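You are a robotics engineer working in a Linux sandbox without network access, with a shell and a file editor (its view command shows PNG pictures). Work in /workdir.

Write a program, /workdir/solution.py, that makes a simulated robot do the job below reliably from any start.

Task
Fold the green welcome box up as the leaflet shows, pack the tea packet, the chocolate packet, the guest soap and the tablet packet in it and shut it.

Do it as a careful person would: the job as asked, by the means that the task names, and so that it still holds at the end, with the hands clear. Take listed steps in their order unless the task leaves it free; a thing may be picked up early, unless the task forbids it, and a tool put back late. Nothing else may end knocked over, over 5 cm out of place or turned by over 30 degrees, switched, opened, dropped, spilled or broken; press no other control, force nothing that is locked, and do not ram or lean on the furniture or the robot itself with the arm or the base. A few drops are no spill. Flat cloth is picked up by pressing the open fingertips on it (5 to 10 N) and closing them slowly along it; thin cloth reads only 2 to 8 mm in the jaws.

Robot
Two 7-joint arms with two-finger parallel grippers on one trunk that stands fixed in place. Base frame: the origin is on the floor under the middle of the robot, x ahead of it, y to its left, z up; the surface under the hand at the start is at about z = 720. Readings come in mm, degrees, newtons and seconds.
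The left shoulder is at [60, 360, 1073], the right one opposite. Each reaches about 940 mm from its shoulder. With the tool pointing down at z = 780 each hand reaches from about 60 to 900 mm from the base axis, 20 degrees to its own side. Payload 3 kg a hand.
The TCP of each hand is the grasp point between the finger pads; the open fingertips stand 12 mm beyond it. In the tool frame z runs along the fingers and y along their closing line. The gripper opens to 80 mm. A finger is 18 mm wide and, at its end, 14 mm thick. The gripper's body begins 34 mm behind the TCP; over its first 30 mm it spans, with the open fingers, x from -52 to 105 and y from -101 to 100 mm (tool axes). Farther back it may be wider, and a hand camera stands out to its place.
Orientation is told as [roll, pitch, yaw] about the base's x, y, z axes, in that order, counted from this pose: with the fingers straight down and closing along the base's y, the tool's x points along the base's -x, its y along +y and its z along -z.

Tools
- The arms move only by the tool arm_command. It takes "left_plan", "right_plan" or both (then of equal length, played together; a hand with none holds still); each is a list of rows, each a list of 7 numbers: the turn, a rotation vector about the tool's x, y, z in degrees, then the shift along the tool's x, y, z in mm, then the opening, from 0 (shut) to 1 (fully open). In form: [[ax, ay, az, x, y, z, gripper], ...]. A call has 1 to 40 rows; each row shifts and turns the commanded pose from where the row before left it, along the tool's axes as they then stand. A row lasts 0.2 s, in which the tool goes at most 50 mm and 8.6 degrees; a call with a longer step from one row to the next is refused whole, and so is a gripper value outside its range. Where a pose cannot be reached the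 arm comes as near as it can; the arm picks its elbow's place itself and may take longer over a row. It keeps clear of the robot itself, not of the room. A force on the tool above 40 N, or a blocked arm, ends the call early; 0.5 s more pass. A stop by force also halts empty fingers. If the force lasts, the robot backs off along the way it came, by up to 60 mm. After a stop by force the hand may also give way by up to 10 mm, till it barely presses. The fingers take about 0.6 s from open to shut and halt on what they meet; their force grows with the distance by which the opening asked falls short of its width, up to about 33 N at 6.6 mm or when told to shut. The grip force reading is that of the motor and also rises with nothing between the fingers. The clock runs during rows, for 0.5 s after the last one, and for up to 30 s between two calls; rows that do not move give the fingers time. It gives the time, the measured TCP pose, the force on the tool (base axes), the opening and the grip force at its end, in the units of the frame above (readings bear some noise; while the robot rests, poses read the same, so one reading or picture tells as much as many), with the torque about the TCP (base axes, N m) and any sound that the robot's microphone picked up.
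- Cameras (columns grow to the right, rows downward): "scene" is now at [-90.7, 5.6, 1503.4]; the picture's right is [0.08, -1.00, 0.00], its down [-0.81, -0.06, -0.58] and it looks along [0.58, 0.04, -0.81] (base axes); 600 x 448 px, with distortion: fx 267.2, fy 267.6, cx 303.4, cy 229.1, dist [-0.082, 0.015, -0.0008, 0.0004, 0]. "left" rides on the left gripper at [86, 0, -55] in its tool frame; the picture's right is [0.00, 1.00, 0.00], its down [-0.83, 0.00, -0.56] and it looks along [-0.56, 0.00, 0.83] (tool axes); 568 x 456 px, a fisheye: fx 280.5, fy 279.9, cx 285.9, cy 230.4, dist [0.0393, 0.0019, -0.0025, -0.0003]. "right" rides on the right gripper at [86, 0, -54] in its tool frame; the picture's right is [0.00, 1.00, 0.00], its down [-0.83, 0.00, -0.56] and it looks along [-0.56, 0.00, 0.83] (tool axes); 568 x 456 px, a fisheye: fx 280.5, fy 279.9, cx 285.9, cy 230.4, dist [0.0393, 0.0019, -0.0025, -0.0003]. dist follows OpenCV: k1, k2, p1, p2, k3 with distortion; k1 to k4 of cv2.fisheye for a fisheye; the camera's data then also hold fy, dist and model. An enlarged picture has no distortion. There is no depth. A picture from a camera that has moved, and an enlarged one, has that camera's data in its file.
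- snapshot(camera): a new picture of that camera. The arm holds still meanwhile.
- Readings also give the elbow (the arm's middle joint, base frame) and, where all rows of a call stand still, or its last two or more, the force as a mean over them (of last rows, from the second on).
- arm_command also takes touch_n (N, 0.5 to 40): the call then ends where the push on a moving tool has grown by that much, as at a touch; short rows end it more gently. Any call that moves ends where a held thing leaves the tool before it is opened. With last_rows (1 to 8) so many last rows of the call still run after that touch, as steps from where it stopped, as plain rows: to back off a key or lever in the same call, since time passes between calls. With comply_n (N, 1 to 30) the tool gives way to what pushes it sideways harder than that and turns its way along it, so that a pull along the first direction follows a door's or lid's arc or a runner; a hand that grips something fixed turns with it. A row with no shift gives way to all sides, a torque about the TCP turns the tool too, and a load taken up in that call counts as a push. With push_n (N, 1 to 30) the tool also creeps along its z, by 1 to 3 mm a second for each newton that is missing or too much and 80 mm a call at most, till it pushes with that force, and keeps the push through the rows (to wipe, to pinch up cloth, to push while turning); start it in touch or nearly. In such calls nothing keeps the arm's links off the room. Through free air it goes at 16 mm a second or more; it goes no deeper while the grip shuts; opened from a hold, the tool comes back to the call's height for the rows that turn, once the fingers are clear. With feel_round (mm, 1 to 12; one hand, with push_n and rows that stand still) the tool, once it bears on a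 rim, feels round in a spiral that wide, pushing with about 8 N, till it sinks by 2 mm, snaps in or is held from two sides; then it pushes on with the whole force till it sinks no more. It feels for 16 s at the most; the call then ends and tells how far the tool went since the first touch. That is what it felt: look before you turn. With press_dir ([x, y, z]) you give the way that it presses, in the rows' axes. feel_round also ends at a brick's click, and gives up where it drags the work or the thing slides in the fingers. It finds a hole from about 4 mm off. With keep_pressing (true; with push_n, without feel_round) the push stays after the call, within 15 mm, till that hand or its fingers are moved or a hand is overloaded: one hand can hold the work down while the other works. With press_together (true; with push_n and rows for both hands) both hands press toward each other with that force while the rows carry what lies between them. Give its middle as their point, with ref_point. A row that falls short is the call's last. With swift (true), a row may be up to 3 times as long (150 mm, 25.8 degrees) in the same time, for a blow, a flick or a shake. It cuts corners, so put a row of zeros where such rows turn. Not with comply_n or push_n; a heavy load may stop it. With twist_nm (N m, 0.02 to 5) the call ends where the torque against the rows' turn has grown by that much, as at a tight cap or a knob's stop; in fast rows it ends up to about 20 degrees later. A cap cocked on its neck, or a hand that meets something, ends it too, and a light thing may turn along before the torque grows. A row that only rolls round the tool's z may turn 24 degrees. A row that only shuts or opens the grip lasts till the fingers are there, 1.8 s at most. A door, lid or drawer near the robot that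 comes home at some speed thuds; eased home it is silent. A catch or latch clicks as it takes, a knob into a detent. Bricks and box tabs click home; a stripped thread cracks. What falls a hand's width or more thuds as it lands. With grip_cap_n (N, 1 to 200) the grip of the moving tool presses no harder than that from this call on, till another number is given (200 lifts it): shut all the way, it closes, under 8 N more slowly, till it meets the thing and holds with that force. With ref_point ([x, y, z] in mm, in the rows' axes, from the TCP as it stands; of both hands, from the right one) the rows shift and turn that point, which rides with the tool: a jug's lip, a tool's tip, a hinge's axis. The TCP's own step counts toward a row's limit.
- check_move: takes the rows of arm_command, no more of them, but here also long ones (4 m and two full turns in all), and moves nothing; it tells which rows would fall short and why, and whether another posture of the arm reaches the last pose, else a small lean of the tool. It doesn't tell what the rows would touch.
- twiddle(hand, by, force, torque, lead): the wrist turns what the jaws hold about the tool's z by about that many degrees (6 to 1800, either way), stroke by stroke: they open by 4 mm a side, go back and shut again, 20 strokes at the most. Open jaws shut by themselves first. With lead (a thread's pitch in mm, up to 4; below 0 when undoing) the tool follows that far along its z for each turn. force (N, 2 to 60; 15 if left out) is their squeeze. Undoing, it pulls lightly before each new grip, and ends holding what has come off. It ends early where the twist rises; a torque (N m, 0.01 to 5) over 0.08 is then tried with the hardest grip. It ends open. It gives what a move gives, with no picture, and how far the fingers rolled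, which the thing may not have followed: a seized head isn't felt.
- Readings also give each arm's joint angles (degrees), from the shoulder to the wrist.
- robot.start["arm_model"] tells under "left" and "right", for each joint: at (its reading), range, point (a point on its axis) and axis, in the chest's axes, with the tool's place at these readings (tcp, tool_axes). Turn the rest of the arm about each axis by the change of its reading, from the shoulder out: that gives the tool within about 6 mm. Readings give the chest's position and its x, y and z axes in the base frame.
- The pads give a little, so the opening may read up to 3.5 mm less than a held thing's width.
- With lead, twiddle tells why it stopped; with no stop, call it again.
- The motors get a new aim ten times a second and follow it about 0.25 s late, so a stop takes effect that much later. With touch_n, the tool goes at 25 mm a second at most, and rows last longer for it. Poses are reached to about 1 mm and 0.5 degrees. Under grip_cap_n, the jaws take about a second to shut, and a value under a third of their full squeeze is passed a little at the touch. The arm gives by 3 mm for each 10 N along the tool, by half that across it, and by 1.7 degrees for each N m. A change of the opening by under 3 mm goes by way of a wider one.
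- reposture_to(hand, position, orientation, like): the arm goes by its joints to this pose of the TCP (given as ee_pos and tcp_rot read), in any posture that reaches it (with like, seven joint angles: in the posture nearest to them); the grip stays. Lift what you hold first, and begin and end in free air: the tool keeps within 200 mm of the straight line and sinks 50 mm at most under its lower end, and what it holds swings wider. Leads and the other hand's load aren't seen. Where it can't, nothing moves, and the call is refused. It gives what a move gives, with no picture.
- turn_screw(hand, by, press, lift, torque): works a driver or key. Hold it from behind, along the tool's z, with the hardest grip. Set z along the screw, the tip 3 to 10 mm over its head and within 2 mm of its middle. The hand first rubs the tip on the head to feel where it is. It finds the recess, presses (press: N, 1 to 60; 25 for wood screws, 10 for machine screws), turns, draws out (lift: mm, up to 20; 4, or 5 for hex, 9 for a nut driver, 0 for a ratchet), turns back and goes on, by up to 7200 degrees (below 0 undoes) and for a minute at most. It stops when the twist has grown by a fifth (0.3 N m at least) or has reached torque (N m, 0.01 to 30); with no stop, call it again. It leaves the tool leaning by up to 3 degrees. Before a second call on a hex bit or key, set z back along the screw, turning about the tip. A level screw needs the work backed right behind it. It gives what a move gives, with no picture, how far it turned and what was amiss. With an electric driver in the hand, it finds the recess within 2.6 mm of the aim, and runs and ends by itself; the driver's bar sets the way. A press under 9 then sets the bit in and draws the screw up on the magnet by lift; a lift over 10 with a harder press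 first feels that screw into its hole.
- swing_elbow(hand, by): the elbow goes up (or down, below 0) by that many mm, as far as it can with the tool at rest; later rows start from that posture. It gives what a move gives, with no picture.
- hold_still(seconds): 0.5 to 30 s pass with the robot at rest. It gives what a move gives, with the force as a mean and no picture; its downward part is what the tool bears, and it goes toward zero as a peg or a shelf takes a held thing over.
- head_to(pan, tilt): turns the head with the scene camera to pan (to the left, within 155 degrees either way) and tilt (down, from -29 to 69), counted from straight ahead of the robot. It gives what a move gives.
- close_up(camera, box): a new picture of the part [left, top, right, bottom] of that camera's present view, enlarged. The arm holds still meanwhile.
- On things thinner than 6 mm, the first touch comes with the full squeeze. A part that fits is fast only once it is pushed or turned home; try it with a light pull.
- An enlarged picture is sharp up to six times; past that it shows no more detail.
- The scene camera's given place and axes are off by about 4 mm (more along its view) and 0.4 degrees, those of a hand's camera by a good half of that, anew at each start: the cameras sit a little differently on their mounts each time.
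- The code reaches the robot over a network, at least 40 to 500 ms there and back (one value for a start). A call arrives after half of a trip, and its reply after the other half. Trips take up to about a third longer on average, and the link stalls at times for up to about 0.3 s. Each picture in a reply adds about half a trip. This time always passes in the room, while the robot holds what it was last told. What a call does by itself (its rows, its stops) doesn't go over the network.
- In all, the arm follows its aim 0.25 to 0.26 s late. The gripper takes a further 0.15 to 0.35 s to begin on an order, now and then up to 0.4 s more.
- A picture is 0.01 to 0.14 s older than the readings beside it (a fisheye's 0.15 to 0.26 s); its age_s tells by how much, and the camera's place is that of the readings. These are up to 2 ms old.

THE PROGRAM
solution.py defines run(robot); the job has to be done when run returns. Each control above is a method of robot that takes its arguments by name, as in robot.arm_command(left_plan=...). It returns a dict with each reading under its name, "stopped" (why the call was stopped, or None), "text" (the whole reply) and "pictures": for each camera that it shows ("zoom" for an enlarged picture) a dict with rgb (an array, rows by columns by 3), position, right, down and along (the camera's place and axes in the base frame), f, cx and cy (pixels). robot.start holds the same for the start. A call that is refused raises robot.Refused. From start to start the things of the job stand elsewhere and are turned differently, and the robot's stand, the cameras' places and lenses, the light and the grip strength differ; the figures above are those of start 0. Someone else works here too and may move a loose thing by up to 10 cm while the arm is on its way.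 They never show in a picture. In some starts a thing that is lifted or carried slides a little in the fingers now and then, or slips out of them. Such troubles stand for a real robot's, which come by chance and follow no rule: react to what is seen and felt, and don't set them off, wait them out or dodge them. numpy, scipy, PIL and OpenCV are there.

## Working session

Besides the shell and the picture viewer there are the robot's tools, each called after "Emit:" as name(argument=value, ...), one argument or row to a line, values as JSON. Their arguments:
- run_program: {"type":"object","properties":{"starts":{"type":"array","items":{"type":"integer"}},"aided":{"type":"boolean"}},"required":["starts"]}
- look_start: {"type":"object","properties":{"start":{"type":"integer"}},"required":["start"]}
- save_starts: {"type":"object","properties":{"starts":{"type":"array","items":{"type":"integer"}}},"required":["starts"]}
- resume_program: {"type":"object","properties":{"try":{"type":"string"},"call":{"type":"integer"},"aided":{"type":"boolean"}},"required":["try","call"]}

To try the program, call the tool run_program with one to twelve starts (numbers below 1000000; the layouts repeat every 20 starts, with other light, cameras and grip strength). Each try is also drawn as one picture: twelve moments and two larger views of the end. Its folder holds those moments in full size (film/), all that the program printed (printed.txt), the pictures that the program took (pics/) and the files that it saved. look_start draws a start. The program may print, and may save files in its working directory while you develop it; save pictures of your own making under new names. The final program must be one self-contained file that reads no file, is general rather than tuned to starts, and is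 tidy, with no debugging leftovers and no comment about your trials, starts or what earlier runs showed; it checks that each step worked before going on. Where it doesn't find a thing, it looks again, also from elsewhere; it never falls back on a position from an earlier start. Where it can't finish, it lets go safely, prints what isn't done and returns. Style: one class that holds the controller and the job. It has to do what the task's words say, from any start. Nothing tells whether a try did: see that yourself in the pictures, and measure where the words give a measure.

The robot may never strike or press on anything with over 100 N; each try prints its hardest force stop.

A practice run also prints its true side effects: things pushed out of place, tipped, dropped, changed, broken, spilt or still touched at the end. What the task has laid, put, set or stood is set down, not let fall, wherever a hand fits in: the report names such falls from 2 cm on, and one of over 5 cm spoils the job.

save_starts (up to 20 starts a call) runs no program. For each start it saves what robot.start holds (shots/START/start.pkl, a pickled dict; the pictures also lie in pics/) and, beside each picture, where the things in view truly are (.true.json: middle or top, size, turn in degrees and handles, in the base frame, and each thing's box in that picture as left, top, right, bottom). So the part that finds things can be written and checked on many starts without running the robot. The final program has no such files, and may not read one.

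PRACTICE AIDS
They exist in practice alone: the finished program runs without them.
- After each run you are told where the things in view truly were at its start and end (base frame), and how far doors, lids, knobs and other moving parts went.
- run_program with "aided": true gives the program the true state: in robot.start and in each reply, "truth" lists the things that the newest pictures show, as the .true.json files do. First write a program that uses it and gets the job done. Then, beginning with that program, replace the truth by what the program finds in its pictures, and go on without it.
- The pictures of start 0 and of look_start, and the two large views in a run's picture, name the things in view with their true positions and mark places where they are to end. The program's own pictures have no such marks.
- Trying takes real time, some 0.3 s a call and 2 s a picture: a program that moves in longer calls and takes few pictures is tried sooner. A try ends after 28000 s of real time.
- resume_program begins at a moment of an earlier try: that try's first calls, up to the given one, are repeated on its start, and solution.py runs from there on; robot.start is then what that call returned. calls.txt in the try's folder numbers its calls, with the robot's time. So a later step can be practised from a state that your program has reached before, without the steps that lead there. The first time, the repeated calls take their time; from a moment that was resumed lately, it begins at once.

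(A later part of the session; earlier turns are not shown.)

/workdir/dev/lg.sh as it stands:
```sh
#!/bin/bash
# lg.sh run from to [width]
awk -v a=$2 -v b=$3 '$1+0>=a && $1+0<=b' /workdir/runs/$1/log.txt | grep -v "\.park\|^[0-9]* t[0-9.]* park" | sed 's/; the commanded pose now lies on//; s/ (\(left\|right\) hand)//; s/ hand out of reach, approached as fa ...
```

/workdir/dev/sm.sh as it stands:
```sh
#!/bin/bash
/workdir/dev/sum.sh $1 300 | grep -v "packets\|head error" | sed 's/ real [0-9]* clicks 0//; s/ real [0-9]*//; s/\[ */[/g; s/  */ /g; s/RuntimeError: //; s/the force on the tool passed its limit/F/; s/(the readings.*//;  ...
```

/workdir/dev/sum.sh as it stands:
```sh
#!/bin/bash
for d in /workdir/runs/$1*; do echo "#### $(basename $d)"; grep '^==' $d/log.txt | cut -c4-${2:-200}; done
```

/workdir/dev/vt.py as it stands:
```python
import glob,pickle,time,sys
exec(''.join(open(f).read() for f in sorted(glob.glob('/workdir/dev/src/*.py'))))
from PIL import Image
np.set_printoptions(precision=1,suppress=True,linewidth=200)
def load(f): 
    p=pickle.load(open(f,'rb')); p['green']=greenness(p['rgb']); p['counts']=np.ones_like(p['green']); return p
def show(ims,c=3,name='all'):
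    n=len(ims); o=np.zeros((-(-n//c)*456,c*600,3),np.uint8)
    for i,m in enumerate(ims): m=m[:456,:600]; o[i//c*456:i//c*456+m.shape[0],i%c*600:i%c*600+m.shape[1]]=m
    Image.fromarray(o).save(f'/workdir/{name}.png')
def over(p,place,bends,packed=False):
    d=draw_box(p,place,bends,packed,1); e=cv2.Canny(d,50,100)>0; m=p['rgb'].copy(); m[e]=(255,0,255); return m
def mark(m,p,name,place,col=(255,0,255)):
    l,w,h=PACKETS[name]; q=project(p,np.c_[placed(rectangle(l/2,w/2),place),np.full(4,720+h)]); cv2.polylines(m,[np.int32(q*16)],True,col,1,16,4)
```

Emit:
resume_program(
  try="091_start25",
  call=233,
  aided=true,
)

```text
start 25: the program ran to its end; ended at 891 s after 129 calls; force stops 2, the hardest at 42 N; side effects: none; picture: runs/092_start25/film.png
truly, at the start (base frame, mm): green welcome box middle [442.0, 71.0, 721.0], turned -75.0 degrees; tea packet middle [597.0, 321.0, 731.0], turned -56.0 degrees; green welcome box inside top [446.0, 72.0, 723.0], turned -75.0 degrees; chocolate packet middle [723.0, 310.0, 728.0], turned 63.0 degrees; guest soap middle [610.0, -280.0, 729.0], turned 101.0 degrees; tablet packet middle [581.0, -175.0, 729.0], turned 103.0 degrees; welcome box leaflet middle [859.0, -75.0, 853.0], turned -101.0 degrees; green welcome box left back ear middle [493.0, 208.0, 721.0], turned to 0.0 degrees (shut 90.0, open 0.0); green welcome box left wall top middle [400.0, 226.0, 721.0], turned to 0.0 degrees (shut 90.0, open 0.0); green welcome box left outer wall middle [409.0, 194.0, 721.0], turned to -0.0 degrees (shut 90.0, open 0.0); green welcome box left inner wall middle [392.0, 257.0, 721.0], turned to 0.0 degrees (shut 90.0, open 0.0); green welcome box left lid wing middle [579.0, 220.0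, 721.0], turned to 0.0 degrees (shut 90.0, open 0.0); green welcome box right lid wing middle [636.0, 10.0, 721.0], turned to 0.0 degrees (shut 90.0, open 0.0); green welcome box right inner wall middle [492.0, -116.0, 721.0], turned to 0.0 degrees (shut 90.0, open 0.0); green welcome box back wall middle [525.0, 93.0, 721.0], turned to -0.0 degrees (shut 90.0, open 0.0); green welcome box right back ear middle [555.0, -23.0, 721.0], turned to 0.0 degrees (shut 90.0, open 0.0)
truly, at the end (base frame, mm): green welcome box middle [506.0, 0.0, 721.0], turned -90.0 degrees; tea packet middle [590.0, 335.0, 731.0], turned 0.0 degrees; green welcome box inside top [510.0, 0.0, 723.0], turned -90.0 degrees; chocolate packet middle [723.0, 310.0, 728.0], turned 63.0 degrees; guest soap middle [593.0, -335.0, 729.0], turned 0.0 degrees; tablet packet middle [505.0, -335.0, 729.0], turned 0.0 degrees; green welcome box left lid wing middle [589.0, 109.0, 833.0], turned to 0.0 degrees (shut 90.0, open 0.0); green welcome box right lid wing middle [589.0, -109.0, 833.0], turned to 1.3 degrees (shut 90.0, open 0.0); green welcome box right inner wall middle [507.0, -187.0, 752.0], turned to -0.4 degrees (shut 90.0, open 0.0); green welcome box left inner wall middle [506.0, 193.0, 722.0], turned to 0.2 degrees (shut 90.0, open 0.0); green welcome box right wall top middle [507.0, -160.0, 735.0], turned to 21.2 degrees (shut 90.0, open 0.0); green welcome box right front ear middle [466.0, -104.0, 755.0], turned to 70.5 degrees (shut 90.0, open 0.0); green welcome box left front ear middle [465.0, 101.0, 755.0], turned to 74.3 degrees (shut 90.0, open 0.0); green welcome box left wall top middle [506.0, 160.0, 722.0], turned to 0.0 degrees (shut 90.0, open 0.0); green welcome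 box left back ear middle [547.0, 101.0, 755.0], turned to 74.8 degrees (shut 90.0, open 0.0); green welcome box right back ear middle [548.0, -101.0, 755.0], turned to 77.0 degrees (shut 90.0, open 0.0)
truly, parts that move: green welcome box left back ear turns from 90 (shut) to 0 (open) degrees: 0 at the start, -1.1 to 134.3 on the way, 74.8 at the end; green welcome box left wall top turns from 90 (shut) to 0 (open) degrees: 0 at the start, -0.5 to 0.1 on the way, 0 at the end; green welcome box left outer wall turns from 90 (shut) to 0 (open) degrees: -0 at the start, -0 to 6.9 on the way, 0.5 at the end; green welcome box left inner wall turns from 90 (shut) to 0 (open) degrees: 0 at the start, 0 to 0.6 on the way, 0.2 at the end; green welcome box left lid wing turns from 90 (shut) to 0 (open) degrees: 0 at the start, 0 to 0 on the way, 0 at the end; green welcome box right lid wing turns from 90 (shut) to 0 (open) degrees: 0 at the start, 0 to 8.5 on the way, 1.3 at the end; green welcome box right inner wall turns from 90 (shut) to 0 (open) degrees: 0 at the start, -0.6 to 9 on the way, -0.4 at the end; green welcome box back wall turns from 90 (shut) to 0 (open) degrees: -0 at the start, -0.1 to 89.3 on the way, 73.6 at the end
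```

```bash
cd /workdir/dev; ./sm.sh 092; ./lg.sh 092_start25 1 45 210
```

```text
#### 092_start25
 see [467.1 -0.2 0.3] err [1.1 0.8 0.3] front 67/?, back 72/?, Lfronte 79/76, Lbackea 81/77, Rfronte 77/76, Rbackea 80/77
make room #1 t0 | see [506. -0.2 0.3] err [1. 0.8 0.3] front 74/?
raise the right wall #13 t624 | see [507.2 -2. -0.1] err [1.2 -0. -0.1] Router 36/37, Rtop 7/12
roll in the right wall #43 t691 | TROUBLE stopped in row 3 (right hand): F at 42 N 
 see [511.7 -1.2 0.9] err [0.7 0.8 -0.1] back 77/?, Rfronte 62/68, Router 13/11, Rtop 4/11
raise the right wall #81 t771 | see [506.8 -0.5 0.1] err [0.8 0.5 0.1] Rtop 9/19
raise the right wall #105 t830 | see [507.2 0.1 0.3] err [1.2 0.1 0.3] Rfronte 68/70, Rtop 11/21, Rinner 9/-0
PRINT Not done: raise the right wall, roll in the right wall, raise the left wall, roll in the l
END t890
1 close_up scene survey.look_at_box
2 reposture l[419.7 189.6 1010 ] F[0 0 -1] g79.8 J[37 -26 -20 158 31 41 -94] lebaea:77 lefrea:76 li:6 B(466,-1,0)
3 reach l[-55.8 62.7 101.6] F[0 1 1] g37.5 J[57 12 -15 147 90 25 -132] bawa:71 frwa:69 lebaea:77 lefrea:76 li:6 rifrea:76 B(466,-1,0)
4 pinch_front l[-55.9 62 45.8] F[0 1 0] g37.5 bawa:71 frwa:69 lebaea:77 lefrea:76 li:6 rifrea:76 B(466,-1,0)
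5 pinch_front l[-57.2 61.7 37.4] F[0 0 0] g37.5 bawa:71 frwa:69 lebaea:77 lefrea:76 li:6 rifrea:76 B(466,-1,0)
6 pinch_front l[-56.2 61.8 39.2] F[1 0 6] g2.7 bawa:71 frwa:90 lebaea:77 lefrea:75 li:6 rifrea:76 B(450,-1,0)
7 pinch_front l[-57.2 61.3 39.5] F[-2 -1 6] g2.7 bawa:71 frwa:90 lebaea:77 lefrea:75 li:6 rifrea:76 B(504,-1,0)
8 pinch_front l[-56.6 61.6 39.4] F[-4 -1 12] g2.7 bawa:71 frwa:90 lebaea:77 lefrea:75 li:6 rifrea:76 B(505,-1,0)
9 withdraw l[-56.6 61.4 39.5] F[0 0 0] g37.9 bawa:71 frwa:75 lebaea:77 lefrea:75 li:6 rifrea:76 B(505,-1,0)
10 withdraw l[-56.3 102.9 104.5] F[-1 0 0] g37.9 bawa:71 frwa:75 lebaea:77 lefrea:75 li:6 B(505,-1,0)
13 close_up scene look_at_box.look_at_box
14 reposture l[437.1 190.3 1009.9] F[0 0 0] g37.9 J[39 -23 -23 155 31 41 -95] lebaea:77 lefrea:75 li:6 B(505,-1,0)
15 reach l[-58.3 62.1 101.6] F[0 0 0] g37.9 J[55 15 -17 142 84 27 -129] bawa:71 frwa:75 lebaea:77 lefrea:75 li:6 rifrea:76 B(505,-1,0)
16 pinch_front l[-57.2 61.9 45.2] F[0 0 0] g37.9 bawa:71 frwa:75 lebaea:77 lefrea:75 li:6 rifrea:76 B(505,-1,0)
17 pinch_front l[-56.7 62.6 38.1] F[0 0 0] g37.9 bawa:71 frwa:75 lebaea:77 lefrea:75 li:6 rifrea:76 B(505,-1,0)
18 pinch_front l[-56.3 62.6 38.8] F[2 0 4] g2.7 bawa:71 frwa:90 lebaea:76 lefrea:75 li:6 rifrea:76 B(493,-1,0)
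19 pinch_front l[-56.3 62.6 38.8] F[-2 0 5] g2.7 bawa:71 frwa:90 lebaea:76 lefrea:75 li:6 rifrea:76 B(505,0,0)
20 pinch_front l[-56.2 62.5 38.8] F[-2 2 11] g2.7 bawa:71 frwa:90 lebaea:76 lefrea:75 li:6 rifrea:76 B(505,-1,0)
21 reposture r[515.7 -259.9 1010.2] F[0 -1 0] g80.2 J[45 -12 -32 140 -10 50 -62] bawa:71 frwa:90 lebaea:76 lefrea:75 li:6 rifrea:76 B(505,-1,0)
22 reach r[11.9 -235.5 24.5] F[2 0 0] g27.9 J[36 28 -16 139 24 14 -83] frwa:90 lebaea:76 lefrea:75 ribaea:77 rifrea:76 B(505,-1,0)
23 touch_table r[12.1 -236.4 4.2] F[0 0 0] g27.9 bawa:71 frwa:90 lebaea:76 lefrea:75 ribaea:77 B(505,-1,0)
24 touch_table r[11.8 -236.2 5.3] F[0 -1 0] g27.9 bawa:71 frwa:90 lebaea:76 lefrea:75 ribaea:77 B(505,-1,0)
25 touch_table r[11.6 -236.4 1.3] F[0 0 -1] g27.9 STOP 8: F touch bawa:71 frwa:90 lebaea:76 lefrea:75 ribaea:77 B(505,-1,0)
26 press l[-55.8 62 38.7] F[-4 2 14] g2.7 bawa:71 frwa:90 lebaea:76 lefrea:75 ribaea:77 B(505,-1,0)
27 lift_edge r[11.1 -235.2 1.5] F[0 1 -1] g27.9 frwa:90 lebaea:76 lefrea:75 ribaea:77 rifrea:76 B(505,-1,0)
28 lift_edge r[11.5 -234.2 1.3] F[1 -2 1] g27.7 frwa:90 lebaea:76 lefrea:75 ribaea:77 rifrea:76 B(505,-1,0)
29 lift_edge r[11.5 -234.2 1.3] F[0 -4 1] g27.7 frwa:90 lebaea:76 lefrea:75 ribaea:77 rifrea:76 B(505,-1,0)
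30 lift_edge r[9.9 -229.3 14.4] F[0 -2 0] g28.0 frwa:90 lebaea:76 lefrea:75 ribaea:77 rifrea:76 riinwa:5 riouwa:6 riwato:5 B(505,-1,0)
31 lift_edge r[11.4 -228.5 15.3] F[1 -3 0] g28.0 frwa:90 lebaea:76 lefrea:75 ribaea:77 rifrea:76 riinwa:5 riouwa:6 riwato:5 B(506,-1,0)
32 t666.3 raise_side r[9.6 -111.5 107.1] F[0 0 2] g28.0 frwa:90 lebaea:76 lefrea:75 ribaea:83 rifrea:88 riinwa:9 riouwa:73 riwato:24 B(507,-2,0)
33 wait frwa:90 lebaea:76 lefrea:75 ribaea:83 rifrea:88 riinwa:8 riouwa:74 riwato:23 B(507,-2,0)
34 t672.1 raise_side r[10.8 -199.4 71 ] F[0 1 -1] g27.9 frwa:90 lebaea:76 lefrea:75 ribaea:77 riouwa:38 riwato:12 B(507,-2,0)
35 t673.3 raise_side r[10.4 -228.7 101.6] F[0 -1 0] g27.9 bawa:71 frwa:90 lebaea:76 lefrea:75 riouwa:37 riwato:12 B(507,-2,0)
36 ease l[-55.7 60.3 38.4] F[0 0 3] g2.7 bawa:71 frwa:89 lebaea:76 lefrea:75 riouwa:37 riwato:12 B(506,-2,0)
37 withdraw l[-55.9 60.2 37.1] F[0 1 0] g37.9 bawa:71 frwa:75 lebaea:76 lefrea:75 riouwa:37 riwato:12 B(506,-2,0)
38 withdraw l[-55.6 100.3 106.2] F[1 -1 1] g37.9 frwa:75 lebaea:76 lefrea:75 riouwa:37 riwato:12 B(506,-2,0)
43 close_up scene look_at_box.look_at_box
44 reposture l[438.1 189.7 1009.8] F[0 0 0] g37.9 J[39 -23 -23 154 31 42 -95] lebaea:76 lefrea:75 riwato:12 B(506,-2,0)
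45 reach l[-57.1 62.4 103 ] F[0 0 1] g37.9 J[54 15 -16 142 83 28 -129] bawa:71 frwa:75 lebaea:76 lefrea:75 li:6 rifrea:76 B(506,-2,0)
```

```bash
cd /workdir/dev; ./lg.sh 092_start25 46 129 190 | grep -v "pinch_front\|reposture"
```

```text
51 brace l[-61.3 61.8 38.4] F[0 -2 8] g2.7 bawa:71 frwa:82 lebaea:76 lefrea:75 li:6 rifrea:76 B(506,0,0)
52 brace l[-61.5 62 38.3] F[-1 0 0] g7.3 bawa:71 frwa:78 lebaea:76 lefrea:75 li:6 rifrea:76 B(507,1,0)
53 brace l[-61 62.5 25.4] F[0 0 0] g7.2 STOP 12: F touch bawa:71 frwa:74 lebaea:76 lefrea:75 li:6 rifrea:76 B(508,1,-1)
54 brace l[-60.7 62.1 26.1] F[-2 0 4] g2.7 bawa:71 frwa:82 lebaea:76 lefrea:75 li:6 rifrea:76 B(505,1,0)
56 reach r[59.3 -200.4 259.9] F[0 1 0] g0.1 J[14 2 3 128 0 50 18] bawa:71 frwa:82 lebaea:76 lefrea:75 li:6 rifrea:76 B(505,1,0)
57 brace r[160.9 -49.5 190.9] F[0 0 1] g0.1 bawa:71 frwa:82 lebaea:76 lefrea:75 li:6 B(505,1,0)
58 brace r[52.6 -49.4 195 ] F[0 1 0] g0.1 bawa:86 frwa:84 lebaea:76 lefrea:75 li:10 B(504,1,0,t1)
59 brace l[-54 61.5 27.9] F[0 -1 4] g2.7 bawa:89 frwa:91 lebaea:76 lefrea:75 li:9 B(506,0,0,t1)
60 press l[-54.1 60.9 26.3] F[-5 2 13] g2.7 bawa:89 frwa:91 lebaea:76 lefrea:75 li:8 B(507,0,0)
61 brace r[100.3 -50.1 194.9] F[0 -1 0] g0.1 bawa:89 frwa:92 lebaea:76 lefrea:75 li:7 B(507,0,0)
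62 brace r[0.8 -199.9 259.5] F[0 -1 -1] g0.1 bawa:89 frwa:92 lebaea:76 lefrea:75 li:7 rifrea:74 B(508,0,0)
66 reach r[-9.9 -254.3 62.7] F[-1 0 -1] g52.3 J[-34 25 42 147 18 14 -13] bawa:89 frwa:92 lebaea:76 lefrea:75 riwato:11 B(508,-1,0)
67 t743.6 roll_side r[-10.4 -239.2 32.2] F[0 0 -1] g52.3 bawa:89 frwa:92 lebaea:76 lefrea:75 riouwa:4 riwato:11 B(508,-1,0)
68 t749.2 roll_side r[-10 -77.7 64.2] F[0 0 -1] g48.1 frwa:92 lebaea:76 lefrea:75 li:7 ribaea:77 rifrea:74 riouwa:4 riwato:11 B(508,-1,0)
69 t751.2 roll_side r[-5.6 -79.3 46.8] F[-2 1 36] g37.6 bawa:89 frwa:92 lebaea:76 lefrea:74 ribaea:77 rifrea:78 riwato:11 B(508,-1,0)
70 t752.7 roll_side r[-5.8 -82.3 42.8] F[0 -1 -5] g30.5 STOP 3: F passed its limit at 42 N (the reading bawa:89 frwa:92 lebaea:76 lefrea:74 ribaea:77 rifrea:80 riwato:11 B(508,-1,0)
71 withdraw r[-5 -75.5 45 ] F[1 7 -2] g51.6 bawa:79 frwa:91 lebaea:75 lefrea:74 ribaea:77 rifrea:78 riouwa:9 riwato:11 B(509,-4,0)
72 withdraw r[-5.9 -80.5 115.7] F[0 0 0] g52.5 frwa:91 lebaea:75 lefrea:74 leouwa:7 li:6 ribaea:77 rifrea:67 riouwa:5 B(510,-7,0,t7)
74 ease l[-51.5 59.5 29.3] F[1 -1 4] g2.7 frwa:91 lebaea:75 lefrea:74 leouwa:7 li:6 ribaea:77 rifrea:67 riouwa:5 B(510,-6,0,t7)
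75 withdraw l[-52.5 60.3 28 ] F[0 0 0] g37.5 frwa:77 lebaea:75 lefrea:74 li:6 ribaea:77 rifrea:68 B(511,-2,1)
76 withdraw l[-49.5 95.5 88.8] F[0 0 0] g37.5 frwa:75 lebaea:75 lefrea:74 li:6 ribaea:77 rifrea:68 B(511,-2,1)
81 close_up scene look_at_box.look_at_box
83 reach l[-56.8 61.4 102.3] F[0 0 1] g37.5 J[53 16 -16 141 84 28 -129] bawa:77 frwa:75 lebaea:75 lefrea:74 li:6 B(511,-2,1)
90 reach r[11.6 -249 21.2] F[0 0 1] g27.5 J[1 33 6 126 30 45 -113] bawa:75 frwa:90 lebaea:75 lefrea:74 riouwa:7 riwato:11 B(505,-1,0)
91 t798.0 raise_side r[11.4 -232.1 20.9] F[0 0 0] g27.5 frwa:90 lebaea:75 lefrea:74 ribaea:77 rifrea:68 riouwa:7 riwato:11 B(505,-1,0)
92 t799.2 raise_side r[11.3 -232 21.9] F[0 0 0] g27.5 frwa:90 lebaea:75 lefrea:74 ribaea:77 rifrea:68 riouwa:7 riwato:11 B(505,-1,0)
93 press l[-56 62.5 38.2] F[-4 2 16] g2.8 frwa:90 lebaea:75 lefrea:74 ribaea:77 rifrea:68 riouwa:6 riwato:11 B(505,-1,0)
94 t807.4 raise_side r[10.5 -105.2 108.2] F[1 -3 2] g27.5 frwa:89 lebaea:75 lefrea:74 ribaea:77 rifrea:69 riouwa:9 riwato:19 B(508,0,1)
95 wait frwa:89 lebaea:75 lefrea:74 ribaea:77 rifrea:69 riouwa:9 riwato:19 B(508,0,1)
96 t813.3 raise_side r[9.2 -190 77.2] F[0 0 0] g27.5 frwa:89 lebaea:75 lefrea:74 ribaea:77 rifrea:69 riouwa:9 riwato:19 B(507,-1,0)
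97 t814.5 raise_side r[10.1 -220.6 107.4] F[0 0 0] g27.5 bawa:74 frwa:90 lebaea:75 lefrea:74 riwato:19 B(507,-1,0)
98 ease l[-55.4 61.5 38.1] F[1 1 4] g2.8 bawa:74 frwa:90 lebaea:75 lefrea:74 riwato:19 B(507,-1,0)
99 withdraw l[-56.6 61.4 37 ] F[0 0 0] g37.5 bawa:74 frwa:75 lebaea:75 lefrea:74 riwato:19 B(506,-1,0)
100 withdraw l[-55.8 101.4 105.8] F[-1 -1 0] g37.5 frwa:75 lebaea:75 lefrea:74 riouwa:11 riwato:19 B(506,-1,0)
105 close_up scene look_at_box.look_at_box
107 reach l[-56.8 61.2 101.4] F[-1 0 0] g37.5 J[54 16 -16 142 83 28 -129] bawa:74 frwa:75 lebaea:75 lefrea:74 li:6 rifrea:69 B(506,-1,0)
114 reach r[10.3 -243.4 29 ] F[0 0 0] g27.5 J[4 32 2 126 35 47 -118] bawa:73 frwa:90 lebaea:75 lefrea:74 riouwa:8 riwato:19 B(506,0,0)
115 t856.9 raise_side r[10.3 -226.4 28.9] F[-1 0 0] g27.5 frwa:90 lebaea:75 lefrea:74 ribaea:77 rifrea:69 riouwa:8 riwato:19 B(506,0,0)
116 t858.1 raise_side r[12 -227.7 29.1] F[0 0 0] g27.5 frwa:90 lebaea:75 lefrea:74 ribaea:77 rifrea:69 riouwa:8 riwato:19 B(506,0,0)
117 press l[-55.6 62 38.7] F[-2 1 13] g2.6 frwa:90 lebaea:75 lefrea:74 ribaea:77 rifrea:69 riouwa:8 riwato:19 B(506,-1,0)
118 t866.6 raise_side r[14.1 -98.9 105.1] F[2 -10 6] g27.5 frwa:89 lebaea:75 lefrea:74 ribaea:77 rifrea:70 riliwi:8 riouwa:10 riwato:21 B(512,4,4)
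119 wait frwa:89 lebaea:75 lefrea:74 ribaea:77 rifrea:71 riliwi:8 riouwa:10 riwato:21 B(512,4,4)
120 t872.4 raise_side r[10.8 -181.4 80.4] F[0 0 0] g27.5 frwa:90 lebaea:75 lefrea:74 ribaea:77 rifrea:70 riouwa:9 riwato:21 B(508,1,1)
121 t873.6 raise_side r[11.6 -211 110.7] F[0 0 0] g27.5 bawa:74 frwa:90 lebaea:75 lefrea:74 riwato:21 B(508,1,1)
122 ease l[-55.5 62.1 38.4] F[1 0 3] g2.7 bawa:74 frwa:90 lebaea:75 lefrea:74 riwato:21 B(507,0,0)
123 withdraw l[-55.6 61.9 38.5] F[0 0 1] g37.8 bawa:74 frwa:75 lebaea:75 lefrea:74 riwato:21 B(506,0,0)
124 withdraw l[-56 100.9 106.4] F[1 -1 -1] g37.8 frwa:75 lebaea:75 lefrea:74 riouwa:11 riwato:21 B(506,0,0)
129 close_up scene look_at_box.look_at_box
```

```bash
cd /workdir/dev; awk '$1+0>=34 && $1+0<=68' ../runs/092_start25/log.txt | grep -o "^[0-9]* \|riouwa:[0-9-]*\|riwato:[0-9-]*" | tr '\n' ' '; echo; grep "^6[3-7] " ../runs/092_start25/log.txt | cut -c1-250; python3 t23.py 092_start25:43 092_start25:81
```

```text
34  riouwa:38 riwato:12 35  riouwa:37 riwato:12 36  riouwa:37 riwato:12 37  riouwa:37 riwato:12 38  riouwa:37 riwato:12 39  riouwa:37 riwato:12 40  riouwa:37 riwato:12 41  riouwa:37 riwato:12 42  riouwa:37 riwato:12 43  44  riwato:12 45  46  47  48  49  50  51  52  53  54  55  56  57  58  59  60  61  62  63  64  65  66  riwato:11 67  riouwa:4 riwato:11 68  riouwa:4 riwato:11 
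63 t734.7 roll_side.park r[  54.2 -250.5  278.8] F[1. 0. 0.] g0.1  bawa:89 frwa:92 lebaea:76 lefrea:75 li:7 rifrea:74 B(508,-1,0,t0)
64 t737.0 roll_side.reposture r[ 470.2 -290.2 1010.4] F[1. 0. 1.] g0.1 J[ 11. -18.  -1. 148.  -0.  50.  10.]  bawa:89 frwa:92 lebaea:76 lefrea:75 li:7 rifrea:74 B(508,-1,0,t0)
65 t740.3 roll_side.reposture r[ 494.5 -259.2 1009.8] F[-0.  0.  0.] g0.1 J[-43. -20.  49. 143.  43.  57. -22.]  bawa:89 frwa:92 lebaea:76 lefrea:75 li:7 rifrea:74 B(508,-1,0,t0)
66 t742.2 roll_side.reach r[  -9.9 -254.3   62.7] F[-1.  0. -1.] g52.3 J[-34.  25.  42. 147.  18.  14. -13.]  bawa:89 frwa:92 lebaea:76 lefrea:75 riwato:11 B(508,-1,0,t0)
67 t743.6 roll_side r[ -10.4 -239.2   32.2] F[-0.  0. -1.] g52.3  bawa:89 frwa:92 lebaea:76 lefrea:75 riouwa:4 riwato:11 B(508,-1,0,t0)
092_start25 43 [ 1.2 -0.  -0.1] front 74/?, back 73/?, Lfronte 79/75, Lbackea 80/?, Rfronte 80/76, Rbackea 81/77, Router 36/37, Rtop 7/12, Rinner 8/1 mis 837 5.3s
092_start25 81 [ 0.7  0.8 -0.1] front 73/?, back 77/?, lid 7/?, Lfronte 80/74, Lbackea 80/?, Rfronte 62/68, Rbackea 77/77, Router 13/11, Rtop 4/11 mis 941 6.9s
```

View /workdir/runs/092_start25/film.png

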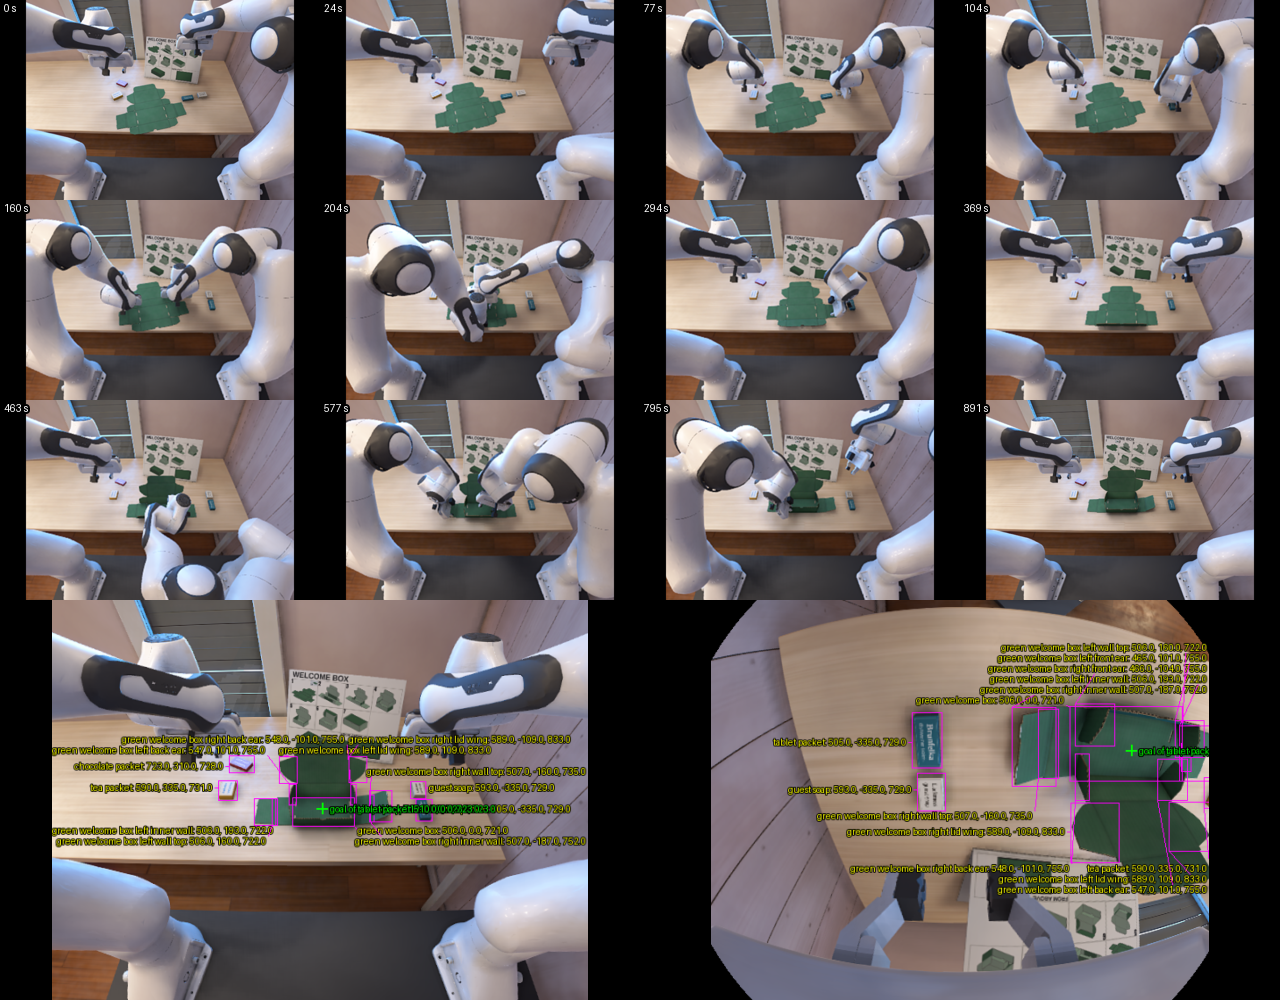

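```bash
cd /workdir/runs; for d in 05[3-9]* 06[0-1]*; do echo "## $d $(wc -l < $d/printed.txt)"; done; sed 's/  */ /g' 059*/printed.txt | cut -c1-200 | head -70
```

```text
## 053_start0 0
## 054_start0 0
## 055_start0 0
## 056_start0 0
## 057_start0 0
## 058_start0 0
## 059_start0 0
## 060_start0 0
## 061_start0 0
```

```bash
cd /workdir/dev; ./sm.sh 091_start25 260 | tail -14; ./lg.sh 091_start25 318 332 170 | grep -v reposture
```

```text
 see [472.7 0.5 0.3] err [1.7 0.5 0.3] 
raise the left wall #283 t713 | see [475.5 -0.1 0.4] err [1.5 -0.1 0.4] Louter 43/44, Ltop 5/7
raise the right wall #311 t785 | see [479.6 0.7 1.2] err [1.6 0.7 0.2] Router 23/?, Rtop 18/23, Rinner 14/5
roll in the right wall #339 t858 | TROUBLE stopped in row 3 (right hand): F at 40 N 
 see [484. 0.4 1.5] err [1. 0.4 0.5] front 74/?, Louter 33/34, Router 18/?, Rtop 17/23, Rinner 13/5
raise the right wall #371 t927 | see [486. 0.7 1.4] err [1. 0.7 0.4] front 68/?, Router 37/38, Rtop 17/23, Rinner 14/5
roll in the right wall #399 t1000 | TROUBLE stopped in row 5 (right hand): F at 41 N 
 see [598.9 -202. 19.4] err [178.9 18. -4.6] front 61/47, back 67/68, lid 6/6, Lfronte 78/69, Louter 68/?, Linner 13/?, Rfronte 81/68, Rbackea 57/77, Rwing 21/1, Router 15/12, Rtop 1/22
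make room #439 t1089 | TROUBLE stopped (right hand): the arm was blocked (hand on something outside); the commanded pose is now the measured one
 see [578.3 -222. 27.7] err [163.3 1. 1.7] front 62/47, back 35/67, lid 34/6, Lfronte 81/69, Rfronte 82/66, Rbackea 44/77, Rwing 37/1, Router 9/13, Rtop -2/22
fold the back wall #445 t1126 | TROUBLE the arm cannot get there
 see [670.4 -360.3 0.9] err [1.4 3.7 -179.1] front 75/?, back 81/64, lid 87/5, Lbackea 79/72, Louter 20/?, Rbackea 65/77, Rwing 41/1, Router 18/14, Rtop 4/22, Rinner 9/4
PRINT Not done: raise the left wall, raise the right wall, roll in the right wall, roll in the l
END t1164
318 reach r[-9.6 -236.3 27 ] F[0 0 0] g21.7 J[-16 26 25 145 -43 17 -49] frwa:70 lebaea:77 lefrea:76 leouwa:44 lewato:7 rifrea:76 B(476,0,1)
319 touch_table r[-9.8 -235.7 5.2] F[0 -1 0] g21.7 frwa:70 lebaea:77 lefrea:76 leouwa:44 lewato:7 rifrea:76 B(476,0,1)
320 touch_table r[-9.8 -235.7 5.3] F[0 1 0] g21.7 frwa:70 lebaea:77 lefrea:76 leouwa:44 lewato:7 rifrea:76 B(476,0,1)
321 touch_table r[-9.6 -234.9 1.1] F[0 0 -1] g21.7 STOP 7: F touch frwa:70 lebaea:77 lefrea:76 leouwa:44 lewato:7 rifrea:76 B(476,0,1)
322 press l[-64 45.5 23.4] F[-4 0 13] g2.7 frwa:70 lebaea:77 lefrea:76 leouwa:44 lewato:7 rifrea:76 B(476,0,1)
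323 lift_edge r[-9.3 -233.1 1.3] F[0 -1 0] g21.7 frwa:70 lebaea:77 lefrea:76 leouwa:44 lewato:7 rifrea:76 B(477,0,1)
324 lift_edge r[-8.9 -232.2 1.6] F[2 -4 0] g21.7 frwa:70 lebaea:77 lefrea:76 leouwa:44 lewato:7 rifrea:76 B(477,0,1)
325 lift_edge r[-9 -232 1.4] F[2 -6 1] g21.8 frwa:70 lebaea:77 lefrea:76 leouwa:44 lewato:7 rifrea:76 B(477,0,1)
326 lift_edge r[-8.7 -230.7 8.6] F[0 0 0] g21.7 frwa:69 lebaea:77 lefrea:76 leouwa:44 lewato:7 rifrea:76 B(478,2,1)
327 lift_edge r[-9 -230.9 9.1] F[0 -6 1] g21.7 frwa:69 lebaea:77 lefrea:76 leouwa:44 lewato:7 rifrea:76 B(478,2,1)
328 t833.8 raise_side r[-11.1 -101 118.8] F[0 -2 2] g21.5 frwa:69 lefrea:76 leouwa:44 lewato:7 ribaea:78 rifrea:77 riinwa:15 riouwa:62 riwato:45 B(478,2,1)
329 wait frwa:69 lefrea:76 leouwa:44 lewato:7 ribaea:78 rifrea:77 riinwa:15 riouwa:62 riwato:45 B(478,2,1)
330 t839.6 raise_side r[-10.4 -192.2 81.3] F[1 -1 2] g21.1 frwa:69 lebaea:77 lefrea:76 leouwa:44 lewato:7 ribaea:77 rifrea:76 riinwa:12 riouwa:15 riwato:39 B(478,2,1)
331 t840.9 raise_side r[0.7 -221.4 109.5] F[1 0 -1] g21.6 bawa:70 frwa:69 lebaea:77 lefrea:76 leouwa:44 lewato:7 riinwa:5 riouwa:26 riwato:23 B(478,1,1)
332 ease l[-63.2 45.7 23 ] F[1 2 3] g2.7 bawa:70 frwa:70 lebaea:77 lefrea:76 leouwa:44 lewato:7 riinwa:5 riouwa:26 riwato:23 B(478,1,1)
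```

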